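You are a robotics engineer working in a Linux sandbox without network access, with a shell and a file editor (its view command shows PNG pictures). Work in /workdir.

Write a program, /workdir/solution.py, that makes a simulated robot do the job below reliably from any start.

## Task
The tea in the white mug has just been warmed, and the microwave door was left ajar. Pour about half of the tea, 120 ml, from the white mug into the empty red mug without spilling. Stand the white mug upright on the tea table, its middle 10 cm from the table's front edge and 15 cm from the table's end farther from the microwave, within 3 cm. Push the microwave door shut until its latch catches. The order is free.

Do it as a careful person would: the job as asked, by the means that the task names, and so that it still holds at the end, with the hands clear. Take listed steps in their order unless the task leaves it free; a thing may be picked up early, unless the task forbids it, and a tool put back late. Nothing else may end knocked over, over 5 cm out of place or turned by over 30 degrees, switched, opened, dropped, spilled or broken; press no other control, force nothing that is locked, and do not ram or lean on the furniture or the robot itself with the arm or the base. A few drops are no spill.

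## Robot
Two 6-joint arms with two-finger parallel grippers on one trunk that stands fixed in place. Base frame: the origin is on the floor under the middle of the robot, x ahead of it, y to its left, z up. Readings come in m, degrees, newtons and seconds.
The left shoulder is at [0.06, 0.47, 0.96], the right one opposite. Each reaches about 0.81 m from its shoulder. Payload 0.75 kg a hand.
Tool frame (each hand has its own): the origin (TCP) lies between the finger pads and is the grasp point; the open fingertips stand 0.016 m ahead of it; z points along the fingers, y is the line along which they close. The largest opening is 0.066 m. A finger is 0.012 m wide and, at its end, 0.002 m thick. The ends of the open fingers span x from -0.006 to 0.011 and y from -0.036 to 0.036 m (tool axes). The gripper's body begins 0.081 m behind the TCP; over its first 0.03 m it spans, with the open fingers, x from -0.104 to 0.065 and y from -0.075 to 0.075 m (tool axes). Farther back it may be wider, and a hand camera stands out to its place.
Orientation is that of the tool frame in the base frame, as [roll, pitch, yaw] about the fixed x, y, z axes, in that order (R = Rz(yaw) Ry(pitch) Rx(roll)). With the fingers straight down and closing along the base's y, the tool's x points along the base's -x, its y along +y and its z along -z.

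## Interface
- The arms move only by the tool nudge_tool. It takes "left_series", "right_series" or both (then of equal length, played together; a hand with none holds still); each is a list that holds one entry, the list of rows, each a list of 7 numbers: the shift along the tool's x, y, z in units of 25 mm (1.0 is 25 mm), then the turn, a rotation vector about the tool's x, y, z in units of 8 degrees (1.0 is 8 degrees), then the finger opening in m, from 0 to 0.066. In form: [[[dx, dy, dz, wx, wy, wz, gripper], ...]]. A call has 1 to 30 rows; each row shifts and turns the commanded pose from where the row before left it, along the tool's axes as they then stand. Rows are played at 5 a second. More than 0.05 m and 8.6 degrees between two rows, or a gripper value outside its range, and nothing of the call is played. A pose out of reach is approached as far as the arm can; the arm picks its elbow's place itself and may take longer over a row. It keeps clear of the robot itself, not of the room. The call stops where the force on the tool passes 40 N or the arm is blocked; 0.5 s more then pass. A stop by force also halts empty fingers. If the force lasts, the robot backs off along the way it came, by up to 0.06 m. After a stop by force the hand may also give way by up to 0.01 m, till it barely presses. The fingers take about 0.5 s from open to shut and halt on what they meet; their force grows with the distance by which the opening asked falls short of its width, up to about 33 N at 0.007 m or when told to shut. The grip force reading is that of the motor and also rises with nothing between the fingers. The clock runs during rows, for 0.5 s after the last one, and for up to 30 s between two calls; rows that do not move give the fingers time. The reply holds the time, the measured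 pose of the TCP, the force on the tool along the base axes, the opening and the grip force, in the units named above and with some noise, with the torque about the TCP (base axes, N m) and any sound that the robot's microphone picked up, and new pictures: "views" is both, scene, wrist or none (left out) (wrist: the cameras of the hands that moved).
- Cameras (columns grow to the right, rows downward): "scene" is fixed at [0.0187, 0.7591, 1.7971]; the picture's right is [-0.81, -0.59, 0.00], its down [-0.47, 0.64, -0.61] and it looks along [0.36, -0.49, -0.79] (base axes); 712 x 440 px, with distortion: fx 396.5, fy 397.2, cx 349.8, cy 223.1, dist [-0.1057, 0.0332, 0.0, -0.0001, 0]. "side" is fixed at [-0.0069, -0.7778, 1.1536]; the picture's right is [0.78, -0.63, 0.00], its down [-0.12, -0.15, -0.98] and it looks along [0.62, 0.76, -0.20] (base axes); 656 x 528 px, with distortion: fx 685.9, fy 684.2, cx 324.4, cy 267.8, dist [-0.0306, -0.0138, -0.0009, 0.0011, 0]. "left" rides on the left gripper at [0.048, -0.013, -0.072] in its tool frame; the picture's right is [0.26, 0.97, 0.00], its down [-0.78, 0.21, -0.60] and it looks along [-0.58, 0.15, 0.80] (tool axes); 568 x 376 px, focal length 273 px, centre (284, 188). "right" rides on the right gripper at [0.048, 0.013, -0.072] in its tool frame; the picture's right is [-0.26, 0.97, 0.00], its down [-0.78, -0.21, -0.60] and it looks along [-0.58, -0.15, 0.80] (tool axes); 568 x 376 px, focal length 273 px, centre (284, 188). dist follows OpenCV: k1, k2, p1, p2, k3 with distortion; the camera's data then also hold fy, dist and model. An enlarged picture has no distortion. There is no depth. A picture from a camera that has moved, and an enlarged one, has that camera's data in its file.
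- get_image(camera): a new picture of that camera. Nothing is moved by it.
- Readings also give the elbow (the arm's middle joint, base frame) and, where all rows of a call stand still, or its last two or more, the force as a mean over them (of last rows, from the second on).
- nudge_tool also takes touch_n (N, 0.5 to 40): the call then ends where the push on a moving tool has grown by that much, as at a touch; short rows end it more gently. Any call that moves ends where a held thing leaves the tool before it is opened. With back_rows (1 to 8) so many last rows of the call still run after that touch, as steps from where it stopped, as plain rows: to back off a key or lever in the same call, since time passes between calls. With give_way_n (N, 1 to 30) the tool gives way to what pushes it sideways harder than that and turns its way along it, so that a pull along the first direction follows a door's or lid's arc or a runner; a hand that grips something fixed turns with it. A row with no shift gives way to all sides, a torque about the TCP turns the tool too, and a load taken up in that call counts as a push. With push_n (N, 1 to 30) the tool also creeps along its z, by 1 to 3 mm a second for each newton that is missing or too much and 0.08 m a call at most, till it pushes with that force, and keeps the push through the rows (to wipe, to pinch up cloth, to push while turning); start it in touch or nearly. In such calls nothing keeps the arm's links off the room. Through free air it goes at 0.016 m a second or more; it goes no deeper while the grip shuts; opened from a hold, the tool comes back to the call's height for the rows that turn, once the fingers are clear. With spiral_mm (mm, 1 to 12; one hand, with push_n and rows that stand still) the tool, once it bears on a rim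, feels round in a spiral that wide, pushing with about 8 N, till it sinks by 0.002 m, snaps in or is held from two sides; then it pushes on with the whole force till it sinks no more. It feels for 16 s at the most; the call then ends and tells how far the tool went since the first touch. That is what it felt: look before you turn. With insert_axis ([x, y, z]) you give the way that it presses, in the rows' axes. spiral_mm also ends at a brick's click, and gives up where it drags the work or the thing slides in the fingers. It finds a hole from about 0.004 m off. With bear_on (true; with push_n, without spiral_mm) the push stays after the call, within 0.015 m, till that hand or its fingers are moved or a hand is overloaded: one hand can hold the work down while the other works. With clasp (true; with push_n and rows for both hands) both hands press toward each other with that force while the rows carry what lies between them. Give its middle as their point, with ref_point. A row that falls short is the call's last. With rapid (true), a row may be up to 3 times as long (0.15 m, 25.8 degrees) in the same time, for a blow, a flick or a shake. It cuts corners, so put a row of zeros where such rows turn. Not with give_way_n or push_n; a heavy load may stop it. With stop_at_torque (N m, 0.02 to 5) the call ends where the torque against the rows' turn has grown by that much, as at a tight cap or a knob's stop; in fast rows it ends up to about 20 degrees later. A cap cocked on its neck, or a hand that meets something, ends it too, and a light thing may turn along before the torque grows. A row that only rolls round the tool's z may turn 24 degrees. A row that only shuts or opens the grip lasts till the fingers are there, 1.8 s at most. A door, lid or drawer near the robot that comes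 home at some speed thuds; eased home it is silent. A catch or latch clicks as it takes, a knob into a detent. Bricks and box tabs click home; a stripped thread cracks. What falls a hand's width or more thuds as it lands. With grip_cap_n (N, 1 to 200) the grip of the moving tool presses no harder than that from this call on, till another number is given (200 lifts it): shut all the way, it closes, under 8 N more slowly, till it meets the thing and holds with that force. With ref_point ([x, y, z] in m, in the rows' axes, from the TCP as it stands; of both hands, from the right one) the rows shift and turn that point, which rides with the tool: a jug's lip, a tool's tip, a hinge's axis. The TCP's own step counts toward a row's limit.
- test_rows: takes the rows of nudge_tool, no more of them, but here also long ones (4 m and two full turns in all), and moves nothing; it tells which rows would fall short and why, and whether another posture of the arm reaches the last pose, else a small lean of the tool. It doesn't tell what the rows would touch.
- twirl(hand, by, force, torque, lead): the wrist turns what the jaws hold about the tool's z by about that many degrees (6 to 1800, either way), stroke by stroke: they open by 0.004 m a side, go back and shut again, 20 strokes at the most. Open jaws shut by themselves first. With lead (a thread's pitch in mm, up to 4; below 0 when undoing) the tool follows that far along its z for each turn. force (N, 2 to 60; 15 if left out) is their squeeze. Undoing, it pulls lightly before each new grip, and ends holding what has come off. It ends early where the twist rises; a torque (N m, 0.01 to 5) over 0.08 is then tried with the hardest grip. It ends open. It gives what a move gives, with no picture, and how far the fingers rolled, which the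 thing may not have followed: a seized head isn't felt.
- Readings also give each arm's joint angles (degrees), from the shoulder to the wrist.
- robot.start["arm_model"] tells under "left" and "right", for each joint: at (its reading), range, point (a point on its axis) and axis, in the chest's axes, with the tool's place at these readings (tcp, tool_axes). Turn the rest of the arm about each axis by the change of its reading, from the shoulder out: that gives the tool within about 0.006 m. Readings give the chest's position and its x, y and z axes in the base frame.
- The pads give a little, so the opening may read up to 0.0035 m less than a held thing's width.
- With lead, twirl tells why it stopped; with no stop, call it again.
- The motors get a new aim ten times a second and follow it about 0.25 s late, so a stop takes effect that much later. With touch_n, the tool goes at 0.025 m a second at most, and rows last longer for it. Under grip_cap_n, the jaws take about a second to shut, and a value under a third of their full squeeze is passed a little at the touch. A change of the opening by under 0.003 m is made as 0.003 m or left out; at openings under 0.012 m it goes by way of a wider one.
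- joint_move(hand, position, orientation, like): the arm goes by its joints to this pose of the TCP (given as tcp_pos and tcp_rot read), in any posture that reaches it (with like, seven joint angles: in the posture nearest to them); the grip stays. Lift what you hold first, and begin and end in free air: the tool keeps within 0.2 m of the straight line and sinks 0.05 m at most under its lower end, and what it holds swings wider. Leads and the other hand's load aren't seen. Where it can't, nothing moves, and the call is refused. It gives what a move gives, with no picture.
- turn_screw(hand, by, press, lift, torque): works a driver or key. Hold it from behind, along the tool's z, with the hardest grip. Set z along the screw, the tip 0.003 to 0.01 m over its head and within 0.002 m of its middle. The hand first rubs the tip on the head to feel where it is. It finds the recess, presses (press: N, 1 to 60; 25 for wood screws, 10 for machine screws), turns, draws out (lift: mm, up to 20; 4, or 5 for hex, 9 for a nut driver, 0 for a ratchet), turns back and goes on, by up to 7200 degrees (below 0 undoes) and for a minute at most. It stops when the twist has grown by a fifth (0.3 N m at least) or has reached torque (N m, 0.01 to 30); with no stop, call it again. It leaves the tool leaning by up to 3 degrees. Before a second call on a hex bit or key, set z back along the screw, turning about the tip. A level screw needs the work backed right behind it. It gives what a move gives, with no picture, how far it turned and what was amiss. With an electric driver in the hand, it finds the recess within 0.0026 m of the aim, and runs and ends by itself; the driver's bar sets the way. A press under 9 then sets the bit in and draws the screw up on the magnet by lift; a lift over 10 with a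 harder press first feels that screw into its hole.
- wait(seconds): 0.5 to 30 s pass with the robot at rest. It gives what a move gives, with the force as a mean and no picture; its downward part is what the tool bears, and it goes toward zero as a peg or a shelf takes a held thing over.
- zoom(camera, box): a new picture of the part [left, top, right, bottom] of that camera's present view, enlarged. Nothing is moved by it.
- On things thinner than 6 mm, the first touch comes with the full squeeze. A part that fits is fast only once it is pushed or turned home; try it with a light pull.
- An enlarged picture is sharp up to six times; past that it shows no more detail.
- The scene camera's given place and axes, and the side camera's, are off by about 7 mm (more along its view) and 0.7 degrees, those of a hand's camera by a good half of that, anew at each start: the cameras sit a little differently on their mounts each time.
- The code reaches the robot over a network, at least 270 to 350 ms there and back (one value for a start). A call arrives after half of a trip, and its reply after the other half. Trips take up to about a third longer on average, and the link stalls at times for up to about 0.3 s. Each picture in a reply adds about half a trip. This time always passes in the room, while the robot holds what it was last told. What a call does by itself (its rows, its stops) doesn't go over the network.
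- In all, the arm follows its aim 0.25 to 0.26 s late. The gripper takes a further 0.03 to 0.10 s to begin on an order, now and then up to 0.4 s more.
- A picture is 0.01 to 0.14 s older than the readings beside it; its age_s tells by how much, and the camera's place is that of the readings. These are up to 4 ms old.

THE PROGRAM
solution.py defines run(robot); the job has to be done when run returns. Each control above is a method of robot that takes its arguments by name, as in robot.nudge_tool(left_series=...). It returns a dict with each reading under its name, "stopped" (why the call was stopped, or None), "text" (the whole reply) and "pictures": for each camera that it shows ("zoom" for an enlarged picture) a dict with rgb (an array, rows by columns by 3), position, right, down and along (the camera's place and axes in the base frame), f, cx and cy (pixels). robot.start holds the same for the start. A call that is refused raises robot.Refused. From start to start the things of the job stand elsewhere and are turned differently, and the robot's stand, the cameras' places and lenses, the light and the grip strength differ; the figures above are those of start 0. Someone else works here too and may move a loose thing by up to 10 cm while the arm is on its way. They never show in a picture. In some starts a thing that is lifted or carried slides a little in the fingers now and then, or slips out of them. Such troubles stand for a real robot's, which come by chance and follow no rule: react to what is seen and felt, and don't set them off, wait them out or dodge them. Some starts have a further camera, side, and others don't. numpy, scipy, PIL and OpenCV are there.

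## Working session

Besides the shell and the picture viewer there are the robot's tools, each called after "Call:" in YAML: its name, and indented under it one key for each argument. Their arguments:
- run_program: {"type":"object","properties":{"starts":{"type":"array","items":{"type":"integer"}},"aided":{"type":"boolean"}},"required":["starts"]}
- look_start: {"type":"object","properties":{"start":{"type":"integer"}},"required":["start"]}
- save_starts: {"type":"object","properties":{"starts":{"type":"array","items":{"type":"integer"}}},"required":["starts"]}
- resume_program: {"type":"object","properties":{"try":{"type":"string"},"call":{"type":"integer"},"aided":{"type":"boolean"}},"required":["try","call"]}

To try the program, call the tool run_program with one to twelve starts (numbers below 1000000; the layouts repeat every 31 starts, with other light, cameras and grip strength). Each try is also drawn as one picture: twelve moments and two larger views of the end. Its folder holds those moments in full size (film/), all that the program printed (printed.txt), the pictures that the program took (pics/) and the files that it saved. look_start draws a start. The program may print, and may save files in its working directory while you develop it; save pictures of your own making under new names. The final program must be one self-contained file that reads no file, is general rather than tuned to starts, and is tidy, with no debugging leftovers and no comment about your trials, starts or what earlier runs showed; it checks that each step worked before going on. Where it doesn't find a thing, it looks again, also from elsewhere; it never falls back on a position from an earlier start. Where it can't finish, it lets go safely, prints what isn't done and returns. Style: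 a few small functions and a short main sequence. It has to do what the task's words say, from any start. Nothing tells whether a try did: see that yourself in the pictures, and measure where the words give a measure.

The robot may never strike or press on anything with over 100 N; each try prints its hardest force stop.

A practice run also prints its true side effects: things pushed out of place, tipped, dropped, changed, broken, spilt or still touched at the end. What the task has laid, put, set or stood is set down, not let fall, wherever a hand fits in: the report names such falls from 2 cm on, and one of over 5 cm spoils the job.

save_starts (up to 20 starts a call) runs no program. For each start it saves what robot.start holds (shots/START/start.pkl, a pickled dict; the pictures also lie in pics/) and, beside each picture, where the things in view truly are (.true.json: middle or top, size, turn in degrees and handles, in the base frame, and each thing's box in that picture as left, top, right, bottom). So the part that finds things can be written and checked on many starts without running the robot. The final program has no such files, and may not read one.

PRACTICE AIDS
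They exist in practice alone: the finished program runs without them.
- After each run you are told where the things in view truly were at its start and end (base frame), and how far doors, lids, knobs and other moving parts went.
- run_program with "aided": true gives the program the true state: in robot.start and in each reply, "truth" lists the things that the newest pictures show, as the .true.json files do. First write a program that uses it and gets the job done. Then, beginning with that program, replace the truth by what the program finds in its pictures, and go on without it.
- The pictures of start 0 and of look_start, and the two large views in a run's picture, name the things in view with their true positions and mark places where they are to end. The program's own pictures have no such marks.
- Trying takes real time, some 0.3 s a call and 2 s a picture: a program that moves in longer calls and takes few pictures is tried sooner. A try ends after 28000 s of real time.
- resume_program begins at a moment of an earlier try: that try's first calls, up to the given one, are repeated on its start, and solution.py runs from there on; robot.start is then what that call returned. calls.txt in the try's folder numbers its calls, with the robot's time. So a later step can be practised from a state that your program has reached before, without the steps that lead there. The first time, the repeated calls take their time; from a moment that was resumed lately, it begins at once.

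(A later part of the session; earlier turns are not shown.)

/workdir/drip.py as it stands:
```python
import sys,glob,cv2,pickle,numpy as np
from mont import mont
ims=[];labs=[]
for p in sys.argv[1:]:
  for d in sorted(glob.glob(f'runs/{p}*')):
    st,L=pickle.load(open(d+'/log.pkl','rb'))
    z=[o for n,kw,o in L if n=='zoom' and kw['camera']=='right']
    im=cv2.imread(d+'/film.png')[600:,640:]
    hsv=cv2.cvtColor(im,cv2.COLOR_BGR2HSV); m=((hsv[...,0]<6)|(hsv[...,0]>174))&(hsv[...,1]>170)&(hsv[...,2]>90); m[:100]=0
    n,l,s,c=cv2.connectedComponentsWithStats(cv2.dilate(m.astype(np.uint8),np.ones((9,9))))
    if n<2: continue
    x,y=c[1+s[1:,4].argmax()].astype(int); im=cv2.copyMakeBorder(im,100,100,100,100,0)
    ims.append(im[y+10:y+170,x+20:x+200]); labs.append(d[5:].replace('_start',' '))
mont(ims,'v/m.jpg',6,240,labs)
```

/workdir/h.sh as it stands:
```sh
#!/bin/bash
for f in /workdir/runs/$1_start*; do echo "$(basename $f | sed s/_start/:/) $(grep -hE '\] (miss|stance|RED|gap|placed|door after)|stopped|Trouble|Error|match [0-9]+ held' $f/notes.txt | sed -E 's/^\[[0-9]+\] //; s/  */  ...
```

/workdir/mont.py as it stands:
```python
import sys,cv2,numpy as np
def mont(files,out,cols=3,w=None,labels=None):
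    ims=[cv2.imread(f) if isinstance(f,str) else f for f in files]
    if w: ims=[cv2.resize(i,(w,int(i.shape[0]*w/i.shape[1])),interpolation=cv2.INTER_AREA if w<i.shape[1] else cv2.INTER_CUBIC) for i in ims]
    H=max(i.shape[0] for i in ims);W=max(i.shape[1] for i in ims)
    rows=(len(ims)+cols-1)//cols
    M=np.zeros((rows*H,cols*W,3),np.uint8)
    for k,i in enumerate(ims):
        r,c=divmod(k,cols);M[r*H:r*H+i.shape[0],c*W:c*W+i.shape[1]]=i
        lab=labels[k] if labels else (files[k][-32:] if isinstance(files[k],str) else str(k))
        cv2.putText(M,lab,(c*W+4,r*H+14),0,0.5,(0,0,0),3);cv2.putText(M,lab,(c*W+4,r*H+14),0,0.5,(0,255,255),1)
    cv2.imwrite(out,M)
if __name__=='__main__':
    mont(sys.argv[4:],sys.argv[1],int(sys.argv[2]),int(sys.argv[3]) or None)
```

Call:
run_program:
  starts: [1001,1002,1003,1004,1005,1006,1007,1008,1009,1010,1011,1012]

```text
start 1001: the program ran to its end; ended at 165 s after 86 calls; force stops 0; side effects: none; picture: runs/043_start1001/film.png
truly, at the start (base frame, m): mug middle [0.548, 0.394, 0.827], turned -180.0 degrees; mug middle [0.565, 0.145, 0.827], turned -153.0 degrees; tea table top [0.61, 0.05, 0.78], turned 90.0 degrees; microwave door middle [0.652, -0.029, 0.916], turned to 20.0 degrees (shut 0.0, open 100.0); teaspoon middle [0.602, -0.03, 0.787], turned -90.0 degrees
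truly, at the end (base frame, m): mug middle [0.595, 0.345, 0.827], turned 175.0 degrees; mug middle [0.565, 0.145, 0.827], turned -153.0 degrees; tea table top [0.61, 0.05, 0.78], turned 90.0 degrees; microwave door middle [0.708, -0.034, 0.916], turned to -0.0 degrees (shut 0.0, open 100.0); mug middle [0.85, -0.032, 1.087], turned 90.0 degrees; microwave power dial middle [0.681, -0.253, 0.967], turned to 180.0 degrees (shut 0.0, open 180.0); teaspoon middle [0.602, -0.03, 0.787], turned -90.0 degrees; microwave timer dial middle [0.681, -0.253, 0.874], turned to 0.0 degrees (shut 0.0, open 300.0); kettle switch middle [0.763, 0.293, 0.818], turned to 0.0 degrees (shut 0.0, open 14.0); kettle lid middle [0.86, 0.345, 0.995], turned to -0.0 degrees (shut 0.0, open 82.0)
truly, parts that move: microwave door turns from 0 (shut) to 100 (open) degrees: 20 at the start, -0 to 20 on the way, -0 at the end; kettle switch turns from 0 (shut) to 14 (open) degrees: 0 at the start, 0 to 0 on the way, 0 at the end; kettle lid turns from 0 (shut) to 82 (open) degrees: -0 at the start, -0 to -0 on the way, -0 at the end; microwave power dial turns from 0 (shut) to 180 (open) degrees: 180 at the start, 180 to 180 on the way, 180 at the end; microwave timer dial turns from 0 (shut) to 300 (open) degrees: 0 at the start, 0 to 0 on the way, 0 at the end; microwave turntable turns from 0 (shut) to 90 (open) degrees: 0 at the start, 0 to 0 on the way, 0 at the end

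start 1002: the program ran to its end; ended at 156 s after 86 calls; force stops 0; side effects: none; picture: runs/043_start1002/film.png
truly, at the start (base frame, m): mug middle [0.557, 0.288, 0.827], turned -180.0 degrees; mug middle [0.534, 0.12, 0.827], turned 59.0 degrees; tea table top [0.56, 0.0, 0.78], turned 90.0 degrees; microwave door middle [0.602, -0.079, 0.916], turned to 20.0 degrees (shut 0.0, open 100.0); teaspoon middle [0.51, -0.109, 0.787], turned -90.0 degrees; microwave power dial middle [0.631, -0.303, 0.967], turned to 180.0 degrees (shut 0.0, open 180.0)
truly, at the end (base frame, m): mug middle [0.545, 0.297, 0.827], turned 176.0 degrees; mug middle [0.534, 0.12, 0.827], turned 59.0 degrees; tea table top [0.56, 0.0, 0.78], turned 90.0 degrees; microwave door middle [0.658, -0.084, 0.916], turned to -0.0 degrees (shut 0.0, open 100.0); mug middle [0.8, -0.082, 1.087], turned 90.0 degrees; microwave power dial middle [0.631, -0.303, 0.967], turned to 180.0 degrees (shut 0.0, open 180.0); teaspoon middle [0.51, -0.109, 0.787], turned -90.0 degrees; microwave timer dial middle [0.631, -0.303, 0.874], turned to 0.0 degrees (shut 0.0, open 300.0); microwave turntable middle [0.794, -0.092, 0.828], turned to 0.0 degrees (shut 0.0, open 90.0); kettle switch middle [0.713, 0.243, 0.818], turned to 0.0 degrees (shut 0.0, open 14.0)
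truly, parts that move: microwave door turns from 0 (shut) to 100 (open) degrees: 20 at the start, -0 to 20 on the way, -0 at the end; microwave power dial turns from 0 (shut) to 180 (open) degrees: 180 at the start, 180 to 180 on the way, 180 at the end; kettle lid turns from 0 (shut) to 82 (open) degrees: -0 at the start, -0 to -0 on the way, -0 at the end; kettle switch turns from 0 (shut) to 14 (open) degrees: 0 at the start, 0 to 0 on the way, 0 at the end; microwave timer dial turns from 0 (shut) to 300 (open) degrees: 0 at the start, 0 to 0 on the way, 0 at the end; microwave turntable turns from 0 (shut) to 90 (open) degrees: 0 at the start, 0 to 0 on the way, 0 at the end

start 1003: the program ran to its end; ended at 167 s after 90 calls; force stops 0; side effects: none; picture: runs/043_start1003/film.png
truly, at the start (base frame, m): mug middle [0.595, 0.126, 0.827], turned -180.0 degrees; mug middle [0.581, 0.004, 0.827], turned -110.0 degrees; microwave door middle [0.652, -0.029, 0.916], turned to 20.0 degrees (shut 0.0, open 100.0); teaspoon middle [0.56, -0.166, 0.787], turned -90.0 degrees; microwave power dial middle [0.681, -0.253, 0.967], turned to 180.0 degrees (shut 0.0, open 180.0)
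truly, at the end (base frame, m): mug middle [0.592, 0.347, 0.827], turned -174.0 degrees; mug middle [0.581, 0.004, 0.827], turned -110.0 degrees; tea table top [0.61, 0.05, 0.78], turned 90.0 degrees; microwave door middle [0.708, -0.034, 0.916], turned to -0.0 degrees (shut 0.0, open 100.0); microwave power dial middle [0.681, -0.253, 0.967], turned to 180.0 degrees (shut 0.0, open 180.0); microwave timer dial middle [0.681, -0.253, 0.874], turned to 0.0 degrees (shut 0.0, open 300.0); mug middle [0.85, -0.032, 1.087], turned 90.0 degrees; teaspoon middle [0.56, -0.166, 0.787], turned -90.0 degrees; sponge middle [0.661, -0.324, 0.796]; microwave turntable middle [0.844, -0.042, 0.828], turned to 0.0 degrees (shut 0.0, open 90.0); kettle switch middle [0.763, 0.293, 0.818], turned to 0.0 degrees (shut 0.0, open 14.0)
truly, parts that move: microwave door turns from 0 (shut) to 100 (open) degrees: 20 at the start, -0 to 20 on the way, -0 at the end; microwave power dial turns from 0 (shut) to 180 (open) degrees: 180 at the start, 180 to 180 on the way, 180 at the end; kettle switch turns from 0 (shut) to 14 (open) degrees: 0 at the start, 0 to 0 on the way, 0 at the end; kettle lid turns from 0 (shut) to 82 (open) degrees: -0 at the start, -0 to -0 on the way, -0 at the end; microwave timer dial turns from 0 (shut) to 300 (open) degrees: 0 at the start, 0 to 0 on the way, 0 at the end; microwave turntable turns from 0 (shut) to 90 (open) degrees: 0 at the start, 0 to 0 on the way, 0 at the end

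start 1004: the program ran to its end; ended at 160 s after 85 calls; force stops 0; side effects: none; picture: runs/043_start1004/film.png
truly, at the start (base frame, m): mug middle [0.587, 0.265, 0.827], turned -180.0 degrees; mug middle [0.593, 0.126, 0.827], turned 103.0 degrees; tea table top [0.61, 0.05, 0.78], turned 90.0 degrees; microwave door middle [0.652, -0.029, 0.916], turned to 20.0 degrees (shut 0.0, open 100.0); teaspoon middle [0.56, -0.155, 0.787], turned -90.0 degrees; microwave power dial middle [0.681, -0.253, 0.967], turned to 180.0 degrees (shut 0.0, open 180.0)
truly, at the end (base frame, m): mug middle [0.589, 0.355, 0.827], turned 175.0 degrees; mug middle [0.593, 0.126, 0.827], turned 103.0 degrees; tea table top [0.61, 0.05, 0.78], turned 90.0 degrees; microwave door middle [0.708, -0.034, 0.916], turned to -0.0 degrees (shut 0.0, open 100.0); microwave power dial middle [0.681, -0.253, 0.967], turned to 180.0 degrees (shut 0.0, open 180.0); mug middle [0.85, -0.032, 1.087], turned 90.0 degrees; microwave timer dial middle [0.681, -0.253, 0.874], turned to 0.0 degrees (shut 0.0, open 300.0); teaspoon middle [0.56, -0.155, 0.787], turned -90.0 degrees; microwave turntable middle [0.844, -0.042, 0.828], turned to 0.0 degrees (shut 0.0, open 90.0); kettle switch middle [0.763, 0.293, 0.818], turned to 0.0 degrees (shut 0.0, open 14.0); sponge middle [0.661, -0.324, 0.796]; kettle lid middle [0.86, 0.345, 0.995], turned to -0.0 degrees (shut 0.0, open 82.0)
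truly, parts that move: microwave door turns from 0 (shut) to 100 (open) degrees: 20 at the start, -0 to 20 on the way, -0 at the end; microwave power dial turns from 0 (shut) to 180 (open) degrees: 180 at the start, 180 to 180 on the way, 180 at the end; kettle switch turns from 0 (shut) to 14 (open) degrees: 0 at the start, 0 to 0 on the way, 0 at the end; kettle lid turns from 0 (shut) to 82 (open) degrees: -0 at the start, -0 to -0 on the way, -0 at the end; microwave timer dial turns from 0 (shut) to 300 (open) degrees: 0 at the start, 0 to 0 on the way, 0 at the end; microwave turntable turns from 0 (shut) to 90 (open) degrees: 0 at the start, 0 to 0 on the way, 0 at the end

start 1005: the program ran to its end; ended at 152 s after 85 calls; force stops 0; side effects: none; picture: runs/043_start1005/film.png
truly, at the start (base frame, m): mug middle [0.54, 0.207, 0.827], turned 180.0 degrees; mug middle [0.523, 0.068, 0.827], turned -7.0 degrees; tea table top [0.56, 0.0, 0.78], turned 90.0 degrees; microwave door middle [0.602, -0.079, 0.916], turned to 20.0 degrees (shut 0.0, open 100.0); teaspoon middle [0.51, -0.144, 0.787], turned -90.0 degrees; microwave power dial middle [0.63, -0.303, 0.967], turned to 180.0 degrees (shut 0.0, open 180.0)
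truly, at the end (base frame, m): mug middle [0.543, 0.296, 0.827], turned -177.0 degrees; mug middle [0.523, 0.068, 0.827], turned -6.0 degrees; tea table top [0.56, 0.0, 0.78], turned 90.0 degrees; microwave door middle [0.658, -0.084, 0.916], turned to -0.0 degrees (shut 0.0, open 100.0); microwave power dial middle [0.63, -0.303, 0.967], turned to 180.0 degrees (shut 0.0, open 180.0); mug middle [0.8, -0.082, 1.087], turned 90.0 degrees; teaspoon middle [0.51, -0.144, 0.787], turned -90.0 degrees; microwave timer dial middle [0.63, -0.303, 0.874], turned to 0.0 degrees (shut 0.0, open 300.0); kettle switch middle [0.713, 0.243, 0.818], turned to 0.0 degrees (shut 0.0, open 14.0); microwave turntable middle [0.793, -0.092, 0.828], turned to 0.0 degrees (shut 0.0, open 90.0)
truly, parts that move: microwave door turns from 0 (shut) to 100 (open) degrees: 20 at the start, -0 to 20 on the way, -0 at the end; microwave power dial turns from 0 (shut) to 180 (open) degrees: 180 at the start, 180 to 180 on the way, 180 at the end; kettle lid turns from 0 (shut) to 82 (open) degrees: -0 at the start, -0 to -0 on the way, -0 at the end; kettle switch turns from 0 (shut) to 14 (open) degrees: 0 at the start, 0 to 0 on the way, 0 at the end; microwave timer dial turns from 0 (shut) to 300 (open) degrees: 0 at the start, 0 to 0 on the way, 0 at the end; microwave turntable turns from 0 (shut) to 90 (open) degrees: 0 at the start, 0 to 0 on the way, 0 at the end

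start 1006: the program ran to its end; ended at 156 s after 86 calls; force stops 0; side effects: none; picture: runs/043_start1006/film.png
truly, at the start (base frame, m): mug middle [0.511, 0.217, 0.827], turned 180.0 degrees; mug middle [0.57, 0.065, 0.827], turned 25.0 degrees; tea table top [0.56, 0.0, 0.78], turned 90.0 degrees; microwave door middle [0.602, -0.079, 0.916], turned to 20.0 degrees (shut 0.0, open 100.0); teaspoon middle [0.51, -0.119, 0.787], turned -90.0 degrees; microwave power dial middle [0.63, -0.303, 0.967], turned to 180.0 degrees (shut 0.0, open 180.0)
truly, at the end (base frame, m): mug middle [0.542, 0.305, 0.827], turned 173.0 degrees; mug middle [0.57, 0.065, 0.827], turned 25.0 degrees; tea table top [0.56, 0.0, 0.78], turned 90.0 degrees; microwave door middle [0.658, -0.084, 0.916], turned to -0.0 degrees (shut 0.0, open 100.0); microwave power dial middle [0.63, -0.303, 0.967], turned to 180.0 degrees (shut 0.0, open 180.0); mug middle [0.8, -0.082, 1.087], turned 90.0 degrees; teaspoon middle [0.51, -0.119, 0.787], turned -90.0 degrees; microwave timer dial middle [0.63, -0.303, 0.874], turned to 0.0 degrees (shut 0.0, open 300.0); microwave turntable middle [0.793, -0.092, 0.828], turned to 0.0 degrees (shut 0.0, open 90.0); kettle switch middle [0.713, 0.243, 0.818], turned to 0.0 degrees (shut 0.0, open 14.0); sponge middle [0.611, -0.374, 0.796]
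truly, parts that move: microwave door turns from 0 (shut) to 100 (open) degrees: 20 at the start, -0 to 20 on the way, -0 at the end; microwave power dial turns from 0 (shut) to 180 (open) degrees: 180 at the start, 180 to 180 on the way, 180 at the end; kettle lid turns from 0 (shut) to 82 (open) degrees: -0 at the start, -0 to -0 on the way, -0 at the end; kettle switch turns from 0 (shut) to 14 (open) degrees: 0 at the start, 0 to 0 on the way, 0 at the end; microwave timer dial turns from 0 (shut) to 300 (open) degrees: 0 at the start, 0 to 0 on the way, 0 at the end; microwave turntable turns from 0 (shut) to 90 (open) degrees: 0 at the start, 0 to 0 on the way, 0 at the end

start 1007: the program ran to its end; ended at 163 s after 94 calls; force stops 0; side effects: none; picture: runs/043_start1007/film.png
truly, at the start (base frame, m): mug middle [0.531, 0.229, 0.827], turned 180.0 degrees; mug middle [0.52, 0.104, 0.827], turned 28.0 degrees; tea table top [0.56, 0.0, 0.78], turned 90.0 degrees; microwave door middle [0.602, -0.079, 0.916], turned to 20.0 degrees (shut 0.0, open 100.0); teaspoon middle [0.51, -0.115, 0.787], turned -90.0 degrees; microwave power dial middle [0.63, -0.303, 0.967], turned to 180.0 degrees (shut 0.0, open 180.0); microwave timer dial middle [0.63, -0.303, 0.874], turned to 0.0 degrees (shut 0.0, open 300.0)
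truly, at the end (base frame, m): mug middle [0.541, 0.3, 0.827], turned 174.0 degrees; mug middle [0.52, 0.104, 0.827], turned 28.0 degrees; tea table top [0.56, 0.0, 0.78], turned 90.0 degrees; microwave door middle [0.658, -0.084, 0.916], turned to -0.0 degrees (shut 0.0, open 100.0); microwave power dial middle [0.63, -0.303, 0.967], turned to 180.0 degrees (shut 0.0, open 180.0); mug middle [0.8, -0.082, 1.087], turned 90.0 degrees; teaspoon middle [0.51, -0.115, 0.787], turned -90.0 degrees; microwave timer dial middle [0.63, -0.303, 0.874], turned to 0.0 degrees (shut 0.0, open 300.0); kettle switch middle [0.713, 0.243, 0.818], turned to 0.0 degrees (shut 0.0, open 14.0); microwave turntable middle [0.793, -0.092, 0.828], turned to 0.0 degrees (shut 0.0, open 90.0); kettle lid middle [0.811, 0.295, 0.995], turned to -0.0 degrees (shut 0.0, open 82.0)
truly, parts that move: microwave door turns from 0 (shut) to 100 (open) degrees: 20 at the start, -0 to 20 on the way, -0 at the end; microwave power dial turns from 0 (shut) to 180 (open) degrees: 180 at the start, 180 to 180 on the way, 180 at the end; microwave timer dial turns from 0 (shut) to 300 (open) degrees: 0 at the start, 0 to 0 on the way, 0 at the end; kettle lid turns from 0 (shut) to 82 (open) degrees: -0 at the start, -0 to -0 on the way, -0 at the end; kettle switch turns from 0 (shut) to 14 (open) degrees: 0 at the start, 0 to 0 on the way, 0 at the end; microwave turntable turns from 0 (shut) to 90 (open) degrees: 0 at the start, 0 to 0 on the way, 0 at the end

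start 1008: the program ran to its end; ended at 146 s after 78 calls; force stops 0; side effects: none; picture: runs/043_start1008/film.png
truly, at the start (base frame, m): mug middle [0.51, 0.275, 0.827], turned -180.0 degrees; mug middle [0.515, 0.143, 0.827], turned 93.0 degrees; tea table top [0.56, 0.05, 0.78], turned 90.0 degrees; microwave door middle [0.602, -0.029, 0.916], turned to 20.0 degrees (shut 0.0, open 100.0); teaspoon middle [0.51, -0.163, 0.787], turned -90.0 degrees; microwave power dial middle [0.631, -0.253, 0.967], turned to 180.0 degrees (shut 0.0, open 180.0); microwave timer dial middle [0.631, -0.253, 0.874], turned to 0.0 degrees (shut 0.0, open 300.0)
truly, at the end (base frame, m): mug middle [0.545, 0.348, 0.827], turned 178.0 degrees; mug middle [0.515, 0.143, 0.827], turned 93.0 degrees; tea table top [0.56, 0.05, 0.78], turned 90.0 degrees; microwave door middle [0.658, -0.034, 0.916], turned to -0.0 degrees (shut 0.0, open 100.0); microwave power dial middle [0.631, -0.253, 0.967], turned to 180.0 degrees (shut 0.0, open 180.0); mug middle [0.8, -0.032, 1.087], turned 90.0 degrees; microwave timer dial middle [0.631, -0.253, 0.874], turned to 0.0 degrees (shut 0.0, open 300.0); teaspoon middle [0.51, -0.163, 0.787], turned -90.0 degrees; microwave turntable middle [0.794, -0.042, 0.828], turned to 0.0 degrees (shut 0.0, open 90.0); kettle switch middle [0.713, 0.293, 0.818], turned to 0.0 degrees (shut 0.0, open 14.0)
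truly, parts that move: microwave door turns from 0 (shut) to 100 (open) degrees: 20 at the start, -0 to 20 on the way, -0 at the end; microwave power dial turns from 0 (shut) to 180 (open) degrees: 180 at the start, 180 to 180 on the way, 180 at the end; microwave timer dial turns from 0 (shut) to 300 (open) degrees: 0 at the start, 0 to 0 on the way, 0 at the end; kettle lid turns from 0 (shut) to 82 (open) degrees: -0 at the start, -0 to -0 on the way, -0 at the end; kettle switch turns from 0 (shut) to 14 (open) degrees: 0 at the start, 0 to 0 on the way, 0 at the end; microwave turntable turns from 0 (shut) to 90 (open) degrees: 0 at the start, 0 to 0 on the way, 0 at the end

start 1009: the program ran to its end; ended at 150 s after 77 calls; force stops 0; side effects: none; picture: runs/043_start1009/film.png
truly, at the start (base frame, m): mug middle [0.552, 0.245, 0.827], turned 180.0 degrees; mug middle [0.572, 0.008, 0.827], turned 64.0 degrees; tea table top [0.56, -0.05, 0.78], turned 90.0 degrees; microwave door middle [0.602, -0.129, 0.916], turned to 20.0 degrees (shut 0.0, open 100.0); teaspoon middle [0.51, -0.178, 0.787], turned -90.0 degrees; microwave power dial middle [0.63, -0.353, 0.967], turned to 180.0 degrees (shut 0.0, open 180.0); microwave timer dial middle [0.63, -0.353, 0.874], turned to 0.0 degrees (shut 0.0, open 300.0)
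truly, at the end (base frame, m): mug middle [0.54, 0.255, 0.827], turned 168.0 degrees; mug middle [0.572, 0.008, 0.827], turned 64.0 degrees; tea table top [0.56, -0.05, 0.78], turned 90.0 degrees; microwave door middle [0.658, -0.134, 0.916], turned to -0.0 degrees (shut 0.0, open 100.0); microwave power dial middle [0.63, -0.353, 0.967], turned to 180.0 degrees (shut 0.0, open 180.0); mug middle [0.8, -0.132, 1.087], turned 90.0 degrees; microwave timer dial middle [0.63, -0.353, 0.874], turned to 0.0 degrees (shut 0.0, open 300.0); teaspoon middle [0.51, -0.178, 0.787], turned -90.0 degrees; microwave turntable middle [0.793, -0.142, 0.828], turned to 0.0 degrees (shut 0.0, open 90.0); kettle switch middle [0.713, 0.193, 0.818], turned to 0.0 degrees (shut 0.0, open 14.0); sponge middle [0.611, -0.424, 0.796]
truly, parts that move: microwave door turns from 0 (shut) to 100 (open) degrees: 20 at the start, -0 to 20 on the way, -0 at the end; microwave power dial turns from 0 (shut) to 180 (open) degrees: 180 at the start, 180 to 180 on the way, 180 at the end; microwave timer dial turns from 0 (shut) to 300 (open) degrees: 0 at the start, 0 to 0 on the way, 0 at the end; kettle lid turns from 0 (shut) to 82 (open) degrees: -0 at the start, -0 to -0 on the way, -0 at the end; kettle switch turns from 0 (shut) to 14 (open) degrees: 0 at the start, 0 to 0 on the way, 0 at the end; microwave turntable turns from 0 (shut) to 90 (open) degrees: 0 at the start, 0 to 0 on the way, 0 at the end

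start 1010: the program ran to its end; ended at 152 s after 81 calls; force stops 0; side effects: none; picture: runs/043_start1010/film.png
truly, at the start (base frame, m): mug middle [0.531, 0.285, 0.827], turned 180.0 degrees; mug middle [0.591, 0.124, 0.827], turned 43.0 degrees; tea table top [0.56, 0.0, 0.78], turned 90.0 degrees; microwave door middle [0.602, -0.079, 0.916], turned to 20.0 degrees (shut 0.0, open 100.0); teaspoon middle [0.542, -0.08, 0.787], turned -90.0 degrees; microwave power dial middle [0.63, -0.303, 0.967], turned to 180.0 degrees (shut 0.0, open 180.0)
truly, at the end (base frame, m): mug middle [0.54, 0.298, 0.827], turned 171.0 degrees; mug middle [0.591, 0.124, 0.827], turned 43.0 degrees; tea table top [0.56, 0.0, 0.78], turned 90.0 degrees; microwave door middle [0.658, -0.084, 0.916], turned to -0.0 degrees (shut 0.0, open 100.0); mug middle [0.8, -0.082, 1.087], turned 90.0 degrees; microwave power dial middle [0.63, -0.303, 0.967], turned to 180.0 degrees (shut 0.0, open 180.0); teaspoon middle [0.542, -0.08, 0.787], turned -90.0 degrees; microwave timer dial middle [0.63, -0.303, 0.874], turned to 0.0 degrees (shut 0.0, open 300.0); microwave turntable middle [0.793, -0.092, 0.828], turned to 0.0 degrees (shut 0.0, open 90.0); kettle switch middle [0.713, 0.243, 0.818], turned to 0.0 degrees (shut 0.0, open 14.0); kettle lid middle [0.811, 0.295, 0.995], turned to -0.0 degrees (shut 0.0, open 82.0)
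truly, parts that move: microwave door turns from 0 (shut) to 100 (open) degrees: 20 at the start, -0 to 20 on the way, -0 at the end; microwave power dial turns from 0 (shut) to 180 (open) degrees: 180 at the start, 180 to 180 on the way, 180 at the end; kettle lid turns from 0 (shut) to 82 (open) degrees: -0 at the start, -0 to -0 on the way, -0 at the end; kettle switch turns from 0 (shut) to 14 (open) degrees: 0 at the start, 0 to 0 on the way, 0 at the end; microwave timer dial turns from 0 (shut) to 300 (open) degrees: 0 at the start, 0 to 0 on the way, 0 at the end; microwave turntable turns from 0 (shut) to 90 (open) degrees: 0 at the start, 0 to 0 on the way, 0 at the end

start 1011: the program ran to its end; ended at 159 s after 85 calls; force stops 0; side effects: none; picture: runs/043_start1011/film.png
truly, at the start (base frame, m): mug middle [0.512, 0.262, 0.827], turned -180.0 degrees; mug middle [0.502, 0.098, 0.827], turned 98.0 degrees; tea table top [0.56, 0.05, 0.78], turned 90.0 degrees; microwave door middle [0.602, -0.029, 0.916], turned to 20.0 degrees (shut 0.0, open 100.0); teaspoon middle [0.51, -0.12, 0.787], turned -90.0 degrees; microwave power dial middle [0.631, -0.253, 0.967], turned to 180.0 degrees (shut 0.0, open 180.0); microwave timer dial middle [0.631, -0.253, 0.874], turned to 0.0 degrees (shut 0.0, open 300.0)
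truly, at the end (base frame, m): mug middle [0.544, 0.347, 0.827], turned 175.0 degrees; mug middle [0.502, 0.098, 0.827], turned 98.0 degrees; tea table top [0.56, 0.05, 0.78], turned 90.0 degrees; microwave door middle [0.658, -0.034, 0.916], turned to -0.0 degrees (shut 0.0, open 100.0); microwave power dial middle [0.631, -0.253, 0.967], turned to 180.0 degrees (shut 0.0, open 180.0); mug middle [0.8, -0.032, 1.087], turned 90.0 degrees; teaspoon middle [0.51, -0.12, 0.787], turned -90.0 degrees; microwave timer dial middle [0.631, -0.253, 0.874], turned to 0.0 degrees (shut 0.0, open 300.0); kettle switch middle [0.713, 0.293, 0.818], turned to 0.0 degrees (shut 0.0, open 14.0); microwave turntable middle [0.794, -0.042, 0.828], turned to 0.0 degrees (shut 0.0, open 90.0); sponge middle [0.611, -0.324, 0.796]
truly, parts that move: microwave door turns from 0 (shut) to 100 (open) degrees: 20 at the start, -0 to 20 on the way, -0 at the end; microwave power dial turns from 0 (shut) to 180 (open) degrees: 180 at the start, 180 to 180 on the way, 180 at the end; microwave timer dial turns from 0 (shut) to 300 (open) degrees: 0 at the start, 0 to 0 on the way, 0 at the end; kettle lid turns from 0 (shut) to 82 (open) degrees: -0 at the start, -0 to -0 on the way, -0 at the end; kettle switch turns from 0 (shut) to 14 (open) degrees: 0 at the start, 0 to 0 on the way, 0 at the end; microwave turntable turns from 0 (shut) to 90 (open) degrees: 0 at the start, 0 to 0 on the way, 0 at the end

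start 1012: the program ran to its end; ended at 167 s after 89 calls; force stops 0; side effects: none; picture: runs/043_start1012/film.png
truly, at the start (base frame, m): mug middle [0.526, 0.019, 0.827], turned -180.0 degrees; mug middle [0.511, -0.107, 0.827], turned -139.0 degrees; tea table top [0.56, -0.05, 0.78], turned 90.0 degrees; microwave door middle [0.602, -0.129, 0.916], turned to 20.0 degrees (shut 0.0, open 100.0); microwave power dial middle [0.631, -0.353, 0.967], turned to 180.0 degrees (shut 0.0, open 180.0); teaspoon middle [0.51, -0.273, 0.787], turned -90.0 degrees; microwave timer dial middle [0.631, -0.353, 0.874], turned to 0.0 degrees (shut 0.0, open 300.0)
truly, at the end (base frame, m): mug middle [0.541, 0.24, 0.827], turned 176.0 degrees; mug middle [0.511, -0.107, 0.827], turned -139.0 degrees; tea table top [0.56, -0.05, 0.78], turned 90.0 degrees; microwave door middle [0.658, -0.134, 0.916], turned to -0.0 degrees (shut 0.0, open 100.0); microwave power dial middle [0.631, -0.353, 0.967], turned to 180.0 degrees (shut 0.0, open 180.0); microwave timer dial middle [0.631, -0.353, 0.874], turned to 0.0 degrees (shut 0.0, open 300.0); mug middle [0.8, -0.132, 1.087], turned 90.0 degrees; teaspoon middle [0.51, -0.273, 0.787], turned -90.0 degrees; sponge middle [0.611, -0.424, 0.796]; kettle switch middle [0.713, 0.193, 0.818], turned to 0.0 degrees (shut 0.0, open 14.0); microwave turntable middle [0.794, -0.142, 0.828], turned to 0.0 degrees (shut 0.0, open 90.0)
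truly, parts that move: microwave door turns from 0 (shut) to 100 (open) degrees: 20 at the start, -0 to 20 on the way, -0 at the end; microwave power dial turns from 0 (shut) to 180 (open) degrees: 180 at the start, 180 to 180 on the way, 180 at the end; microwave timer dial turns from 0 (shut) to 300 (open) degrees: 0 at the start, 0 to 0 on the way, 0 at the end; kettle lid turns from 0 (shut) to 82 (open) degrees: -0 at the start, -0 to -0 on the way, -0 at the end; kettle switch turns from 0 (shut) to 14 (open) degrees: 0 at the start, 0 to 0 on the way, 0 at the end; microwave turntable turns from 0 (shut) to 90 (open) degrees: 0 at the start, 0 to 0 on the way, 0 at the end
```

```bash
cd /workdir; ./h.sh 043 300; python drip.py 043
```

```text
043:1001 door -0 True g0.0089 h0.75(0,19) [7 -33 -27] h0.78(0,17) [-2 -5 -13] h0.79(0,17) [0 1 0] RED 121 h0.83(-4,16) placed [0.0052 -0.0067]  
043:1002 door 0 True g0.009 h0.77(2,20) [9 -36 -25] h0.76(3,19) [-2 -6 -19] h0.78(3,18) [0 1 -0] RED 120 h0.85(1,15) placed [0.005 -0.004]  
043:1003 door 0 True g0.0099 h0.80(2,6) [4 -21 -31] h0.81(3,5) [-2 -7 -9] h0.81(3,4) [-1 0 -0] RED 129 h0.83(-0,4) placed [0.0009 -0.0018]  
043:1004 door 0 True g0.0093 h0.75(4,16) [7 -27 -29] h0.78(4,15) [-1 -5 -9] h0.78(4,14) [0 1 -0] RED 125 h0.85(-0,13) placed [-0.0008 0.0039]  
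043:1005 door 0 True g0.0099 h0.82(1,6) [1 -23 -27] h0.83(2,4) [-4 -5 -18] h0.81(2,4) [1 -0 1] RED 124 h0.85(2,4) placed [0.0027 -0.0031]  
043:1006 door 0 True g0.0099 h0.79(5,19) [5 -31 -27] h0.77(5,17) [0 -3 -11] h0.80(5,17) [0 -0 3] RED 118 h0.86(3,14) placed [0.0011 0.0038]  
043:1007 door 0 True g0.0095 h0.79(0,5) [2 -14 -31] h0.76(3,13) [8 -22 -9] h0.78(4,16) [-0 -0 0] RED 122 h0.85(3,13) placed [0.001 -0.0017]  
043:1008 door -0 True g0.009 h0.80(3,16) [9 -32 -31] h0.77(4,14) [1 -4 -15] h0.79(3,13) [1 1 -1] RED 127 h0.85(3,11) placed [0.0043 -0.0024]  
043:1009 door -0 True g0.009 h0.76(2,23) [15 -36 -28] h0.82(2,25) [2 -2 -13] h0.84(2,24) [0 2 1] RED 117 h0.83(-0,19) placed [-0.0001 0.0018]  
043:1010 door -0 True g0.0095 h0.80(4,21) [6 -39 -29] h0.75(5,20) [0 -7 -14] h0.77(5,20) [0 0 -0] RED 117 h0.87(3,17) placed [0.0005 -0.0017]  
043:1011 door 0 True g0.009 h0.77(1,19) [9 -31 -24] h0.79(1,17) [-1 -4 -12] h0.78(1,16) [0 1 -1] RED 124 h0.83(0,14) placed [0.0046 -0.0047]  
043:1012 door -0 True g0.0088 h0.77(3,16) [1 -45 -23] h0.77(3,15) [-4 -2 -14] h0.78(3,15) [1 1 0] RED 118 h0.81(3,12) placed [0.0016 -0.0112]  
```

```bash
cd /workdir && cat fin.sh && ./fin.sh && wc -l solution.py && sed -n 1,330p solution.py
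```

```text
#!/bin/bash
# final build: no development lines
cd /workdir; cat src/a_geom.py src/b_vision.py src/c_motion.py src/d_task.py | grep -v '# DEV$' > solution.py
python -c "import ast;ast.parse(open('solution.py').read())"; grep -nE 'note\(|say\(|traceback|DEV' solution.py; awk 'length>120{print FILENAME":"FNR": long"}' solution.py; wc -l solution.py
1091 solution.py
1091 solution.py
"""Shuts the microwave, pours 120 ml of tea into the red mug and stands the white mug on its spot.

The hands lie some degrees off their readings. So each wrist picture is matched against outlines of
the things in it, and one running estimate holds both the things' places and the arms' errors.
Lengths are in metres, angles in degrees, and poses are 4 x 4 matrices.
"""
import cv2
import numpy as np
from scipy.spatial.transform import Rotation

X, Y, Z = np.eye(3)

# The job. The table's frame lies at its front corner, at the end far from the microwave.
WANTED_ML = 120
SPOT = np.array([0.10, -0.15, 0.0])

# The things' sizes. A mug's frame lies under its body, with x towards the handle; the door's lies under its hinge.
TABLE_TOP, TABLE_EDGING = 0.78, 0.003
DOOR_WIDTH, DOOR_FOOT = 0.32, 0.013
MUG_RADIUS, MUG_FOOT, MUG_HEIGHT, MUG_BORE, MUG_FLOOR = 0.0392, 0.0379, 0.0938, 0.0348, 0.006
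MIDDLES = np.array([[0, 0, 0], [0.019, 0, 0]])  # of a mug's body alone, and of body and handle
HANDLE = np.array([(44, 0, 77.7), (52.5, 0, 79.1), (60.1, 0, 75.7), (67.9, 0, 67.1), (70.8, 0, 56.1),
                   (69.4, 0, 45.5), (62.9, 0, 33.5), (54.7, 0, 22.9), (46.7, 0, 17.7)]) / 1000
HANDLE_HALF_THICK, HANDLE_HALF_WIDE = 0.0048, 0.0071

# The hands.
FINGER = np.array([(-18.8, 37.7, -33.3), (-1.1, 33, 16.7), (8.5, 33, 16.7), (8.5, 34.9, 16.7),
                   (14.5, 47.8, -13.3)]) / 1000  # corners of an open finger, in the tool's frame
OPEN = 0.066
HANDLE_GAP = (0.004, 0.014)  # least and greatest opening of fingers that hold the handle
REST = {"left": [0.38, 0.30, 1.12], "right": [0.33, -0.27, 1.10]}  # free air, where a hand can turn over

# Carrying and pouring.
CARRY_HEIGHT, LEAN = 0.125, 20
POURING_HEADING = 168  # of the white mug's handle
POURING_REACH = 0.742  # the farthest that the red mug may stand from the left shoulder
OVERTILT = 5  # tea stands a little over the lip, and a short stroke ends before all of that has run out


class Trouble(Exception):
    """A step could not be done."""


# ---------------------------------------------------------------- geometry

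def unit(vector):
    return vector / np.linalg.norm(vector, axis=-1, keepdims=True)


def shift(offset):
    pose = np.eye(4)
    pose[:3, 3] = offset
    return pose


def turn(vector):
    pose = np.eye(4)
    pose[:3, :3] = cv2.Rodrigues(np.radians(np.asarray(vector, float)))[0]
    return pose


def invert(pose):
    return np.linalg.inv(pose)


def apply(pose, points):
    return np.asarray(points) @ pose[:3, :3].T + pose[:3, 3]


def frame(position, axes):
    return shift(position) @ turn(Rotation.from_matrix(np.transpose(axes)).as_rotvec(degrees=True))


def rotation_of(pose):
    return Rotation.from_matrix(pose[:3, :3]).as_rotvec(degrees=True)


def heading_of(vector):
    return np.degrees(np.arctan2(vector[1], vector[0]))


def tilt_of(pose):
    return np.degrees(np.arccos(min(1, pose[2, 2])))


def aim(position, heading, pitch, roll=0):
    """A tool pose that points along `heading`, `pitch` below level; at roll 0 the camera is underneath."""
    return shift(position) @ turn(Z * heading) @ turn(Y * (90 + pitch)) @ turn(Z * roll)


def between(start, end, share):
    swing = turn(rotation_of(invert(start) @ end) * share)
    return shift((end - start)[:3, 3] * share) @ start @ swing


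GRASP = shift([0.063, 0.002, 0.035]) @ turn(Y * 32) @ aim([0, 0, 0], 90, 33)  # the tool in the mug's frame


class Arm:
    """Kinematics of one arm, by its six moving joints."""
    MOVING = [0, 1, 3, 4, 5, 6]

    def __init__(self, start, side):
        model = start["arm_model"][side]
        chest = frame(start["chest position"], start["chest axes"])
        self.home, self.limits, axes, points = (
            np.array(model[key], float)[self.MOVING] for key in ("at", "range", "axis", "point"))
        self.limits[2, 0] = 37  # with a straighter elbow the joints' friction reads as a large force
        self.axes, self.points = unit(axes) @ chest[:3, :3].T, apply(chest, points)
        self.tip = chest @ frame(model["tcp"], model["tool_axes"])
        self.wrist = apply(invert(self.tip), self.points[4])

    def links(self, joints):
        pose = np.eye(4)
        for axis, point, angle in zip(self.axes, self.points, joints - self.home):
            pose = pose @ shift(point) @ turn(axis * angle) @ shift(-point)
            yield pose

    def tool(self, joints):
        return list(self.links(joints))[-1] @ self.tip

    def jacobian(self, joints):
        """The tool's shift and turn for each degree of each joint."""
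        links = list(self.links(joints))
        tip = (links[-1] @ self.tip)[:3, 3]
        axes = np.array([link[:3, :3] @ axis for link, axis in zip(links, self.axes)])
        levers = np.array([tip - apply(link, point) for link, point in zip(links, self.points)])
        return np.hstack([np.radians(np.cross(axes, levers)), axes]).T

    def solve(self, goal, joints):
        """Joint angles near `joints` that put the tool at `goal`, or None."""
        scale = np.array([100, 100, 100, 1, 1, 1])
        for _ in range(40):
            pose = self.tool(joints)
            error = scale * np.r_[(goal - pose)[:3, 3], rotation_of(goal @ invert(pose))]
            if np.abs(error).max() < 0.005:
                inside = (joints > self.limits[:, 0] + 3) & (joints < self.limits[:, 1] - 3)
                return joints if inside.all() else None
            slope = scale[:, None] * self.jacobian(joints)
            step = np.linalg.solve(slope.T @ slope + 1e-4 * np.eye(6), slope.T @ error)
            joints = joints + step * min(1, 15 / np.abs(step).max())
        return None


# ---------------------------------------------------------------- outlines
# An outline is an array of short segments, each with its thing on the left as seen from the eye.

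def segments(points):
    return np.stack([points[:-1], points[1:]], axis=1)


def stroke(start, end, count):
    return segments(np.linspace(start, end, count + 1))


def arc(radius, height, start, end, count):
    angle = np.linspace(start, end, count + 1)
    return segments(np.c_[radius * np.cos(angle), radius * np.sin(angle), np.full(count + 1, height)])


def finger_outline(eye):
    one = np.concatenate([stroke(*FINGER[:2], 12), stroke(*FINGER[1:3], 8), stroke(*FINGER[3:], 12)])
    return np.concatenate([one * [1, -1, 1], one[:, ::-1]])


def table_outline(eye):
    corner = TABLE_EDGING * (X - Y)
    return np.concatenate([stroke(corner + 0.35 * X, corner, 35), stroke(corner, corner - 0.8 * Y, 80)])


def door_outline(eye):
    foot, free = DOOR_FOOT * Z, -DOOR_WIDTH * Y
    return np.concatenate([stroke(foot, foot + free, 50), stroke(foot + free, 0.06 * Z + free, 10)])


def body_outline(eye):
    facing = np.arctan2(eye[1], eye[0])
    half = np.arccos(min(0.9, MUG_RADIUS / np.hypot(*eye[:2])))
    left, right = facing - half, facing + half
    top = arc(MUG_RADIUS, MUG_HEIGHT, right, left + 2 * np.pi * (eye[2] > MUG_HEIGHT), 28)
    foot = arc(MUG_FOOT, 0.002, left, right - 2 * np.pi * (eye[2] < 0), 22)
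    return np.concatenate([top, foot[1:-1], stroke(top[-1, 1], foot[0, 0], 18)[1:-1],
                           stroke(foot[-1, 1], top[0, 0], 18)[1:-1]])


def crosses_body(points, eye):
    """Which points, given in a mug's frame, lie on a line of sight through that mug's body."""
    rays = points + np.linspace(-0.12, 0.12, 81)[:, None, None] * unit(eye - points)
    within = (np.hypot(rays[..., 0], rays[..., 1]) < MUG_RADIUS) & (rays[..., 2] > 0) & (rays[..., 2] < MUG_HEIGHT)
    return within.any(0)


def handle_outline(eye):
    """Both flanks of the handle's bar, where they stand clear of the mug's body."""
    bar = np.array([np.interp(np.linspace(0, 8, 21), range(9), column) for column in HANDLE.T]).T
    along = unit(np.gradient(bar, axis=0))
    flank, thick, wide = unit(np.cross(along, eye - bar)), HANDLE_HALF_THICK * np.cross(along, Y), HANDLE_HALF_WIDE * Y
    a, b = (flank * thick).sum(1, keepdims=True), (flank * wide).sum(1, keepdims=True)
    reach = (a * thick + b * wide) / np.hypot(a, b)
    flanks = np.concatenate([segments(bar + reach), segments(bar - reach)[:, ::-1]])
    return flanks[~crosses_body(flanks.mean(1), eye)]


def white_mug_outline(eye):
    return np.concatenate([body_outline(eye), handle_outline(eye)])


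def red_mug_outline(eye):
    facing = np.arctan2(eye[1], eye[0])
    lining = arc(MUG_RADIUS - 0.0015, MUG_HEIGHT - 0.001, facing + 1.3, facing - 1.3, 20)
    return np.concatenate([body_outline(eye), lining])


# ---------------------------------------------------------------- pictures

def whiteness(light, a, b):
    return light - 1.2 * np.hypot(a, b)


def redness(light, a, b):
    return np.maximum(a, 0.4 * a)


def greenness(light, a, b):
    return 0.6 * light - a - 0.3 * b


def darkness(light, a, b):
    return -light - 0.5 * np.hypot(a, b)


def sample(image, pixels):
    """Image values at these pixels; NaN outside the picture."""
    if not pixels.size:
        return np.zeros(pixels.shape[:-1])
    flat = pixels.reshape(len(pixels), -1, 2).astype(np.float32)
    values = cv2.remap(image, flat, None, cv2.INTER_LINEAR, borderMode=cv2.BORDER_CONSTANT, borderValue=np.nan)
    return values.reshape(pixels.shape[:-1])


class View:
    """A wrist camera's picture, with the joint readings of its moment."""

    def __init__(self, picture, side, joints):
        self.side, self.joints = side, joints
        self.focal, self.centre = picture["f"], np.array([picture["cx"], picture["cy"]])
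        self.lab = cv2.cvtColor(picture["rgb"].astype(np.float32) / 255, cv2.COLOR_RGB2Lab)
        self.covered = np.zeros(self.lab.shape[:2], np.uint8)

    def project(self, points):
        """Pixels of points given in the camera's frame."""
        return self.centre + self.focal * points[..., :2] / np.maximum(points[..., 2:], 0.005)

    def lay(self, outline, pose):
        """Of an outline at this pose before the camera: the points ahead, their pixels and outward normals."""
        outline = outline(invert(pose)[:3, 3])
        outline = outline[apply(pose, outline)[..., 2].min(1) > 0.02]
        ends, points = self.project(apply(pose, outline)), outline.mean(1)
        return points, self.project(apply(pose, points)), unit(ends[:, 1] - ends[:, 0] + 1e-9)[:, ::-1] * [-1, 1]

    def cover(self, pixels):
        """Leaves the hull of these pixels out of all matching."""
        hull = cv2.convexHull(np.clip(pixels, -30000, 30000).astype(np.int32))
        cv2.fillConvexPoly(self.covered, hull, 1)
        cv2.polylines(self.covered, [hull], True, 1, 7)

    def shade(self, colour, blur):
        image = cv2.GaussianBlur(colour(*cv2.split(self.lab)), (0, 0), blur)
        return np.where(self.covered, np.nan, image).astype(np.float32)


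def contrast(image, pixels, normals, span):
    """By how much the image is stronger inside an outline than outside."""
    return sample(image, pixels - span * normals) - sample(image, pixels + span * normals)


def support(image, pixels, normals, span):
    """How well an outline lies on edges; points out of sight count for nothing."""
    return np.nansum(np.tanh(np.maximum(contrast(image, pixels, normals, span), 0) / 25) - 0.25, axis=-1)


# ---------------------------------------------------------------- the running estimate

OUTLINES = {"fingers": finger_outline, "table": table_outline, "door": door_outline, "white": white_mug_outline,
            "held": white_mug_outline, "red": red_mug_outline}
COLOURS = {"fingers": darkness, "table": greenness, "door": darkness, "white": whiteness, "held": whiteness,
           "red": redness}
# The share of an outline that has to lie on edges; the red mug's white rim shows none against the white mug.
CLEAR = {name: 0.42 if name == "red" else 0.55 for name in OUTLINES}
SLOTS = {name: slice(6 * i, 6 * i + 6) for i, name in enumerate(
    ["left", "right", "left camera", "right camera", "table", "door", "white", "held", "red"])}


def pose_of(numbers):
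    """The pose for six numbers of the estimate: place, lean about x and y, and heading."""
    return shift(numbers[:3]) @ turn(np.r_[numbers[3:5], 0]) @ turn(Z * numbers[5])


def numbers_of(pose):
    lean = unit(np.cross(Z, pose[:3, 2]) + 1e-12) * tilt_of(pose)
    return np.r_[pose[:3, 3], lean[:2], heading_of((turn(-lean) @ pose)[:, 0])]


class World:
    """A Gaussian estimate of the joints' offsets, the cameras' mounts and the things' poses."""

    def __init__(self, start):
        self.arms = {side: Arm(start, side) for side in ("left", "right")}
        self.mean, self.spread = np.zeros(6 * len(SLOTS)), np.eye(6 * len(SLOTS)) * 1e-12
        self.mounts, self.travelled, self.outlines = {}, {}, dict(OUTLINES)
        self.random = np.random.default_rng(0)
        for side, arm in self.arms.items():
            picture = start["pictures"][side]
            camera = frame(picture["position"], [picture["right"], picture["down"], picture["along"]])
            self.mounts[side], self.travelled[side] = invert(arm.tool(arm.home)) @ camera, 0
            self.assume(side + " camera", np.zeros(6), [0.003, 0.003, 0.005, 0.4, 0.4, 0.4])
            errors = np.linalg.inv(arm.jacobian(arm.home)) * [0.004, 0.004, 0.004, 2.5, 2.5, 3.5]
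            self.spread[SLOTS[side], SLOTS[side]] = errors @ errors.T + 0.1 * np.eye(6)

    def assume(self, name, mean, deviation):
        """Sets anew where a thing is looked for, and how widely."""
        slot = SLOTS[name]
        self.spread[slot], self.spread[:, slot] = 0, 0
        self.mean[slot], self.spread[slot, slot] = mean, np.diag(np.square(deviation) + 1e-12)

    def loosen(self, name, deviation):
        """Allows that a thing has moved by about this much."""
        self.spread[SLOTS[name], SLOTS[name]] += np.diag(np.square(deviation))

    def tool(self, side, joints, state=None):
```

```bash
cd /workdir && cat drip.py && ls && ls runs 2>/dev/null | tail -5
```

```text
import sys,glob,cv2,pickle,numpy as np
from mont import mont
ims=[];labs=[]
for p in sys.argv[1:]:
  for d in sorted(glob.glob(f'runs/{p}*')):
    st,L=pickle.load(open(d+'/log.pkl','rb'))
    z=[o for n,kw,o in L if n=='zoom' and kw['camera']=='right']
    im=cv2.imread(d+'/film.png')[600:,640:]
    hsv=cv2.cvtColor(im,cv2.COLOR_BGR2HSV); m=((hsv[...,0]<6)|(hsv[...,0]>174))&(hsv[...,1]>170)&(hsv[...,2]>90); m[:100]=0
    n,l,s,c=cv2.connectedComponentsWithStats(cv2.dilate(m.astype(np.uint8),np.ones((9,9))))
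    if n<2: continue
    x,y=c[1+s[1:,4].argmax()].astype(int); im=cv2.copyMakeBorder(im,100,100,100,100,0)
    ims.append(im[y+10:y+170,x+20:x+200]); labs.append(d[5:].replace('_start',' '))
mont(ims,'v/m.jpg',6,240,labs)
an1.py
an10.py
an11.py
an12.py
an2.py
an3.py
an4.py
an5.py
an6.py
an7.py
an8.py
an9.py
devlib.py
drip.py
e1.py
e2.py
e3.py
e4.py
e5.py
ed.py
edlib.py
ev1.py
fin.sh
g.sh
h.sh
lay.py
lib0.py
mk.sh
mkres.py
mont.py
pics
pr.sh
replay.py
runs
s.sh
shots
solution.py
src
src_v1
src_v2
src_v3
src_v4
src_v5
start0
summ.py
t1.py
t10.py
t11.py
t12.py
t13.py
t14.py
t15.py
t16.py
t17.py
t18.py
t19.py
t2.py
t20.py
t21.py
t22.py
t23.py
t24.py
t25.py
t26.py
t3.py
t4.py
t5.py
t6.py
t7.py
t8.py
t9.py
v
x1.py
x10.py
x11.py
x2.py
x2s.py
x3.py
x4.py
x5.py
x6.py
x7.py
x8.py
x9.py
xr.py
043_start1008
043_start1009
043_start1010
043_start1011
043_start1012
```

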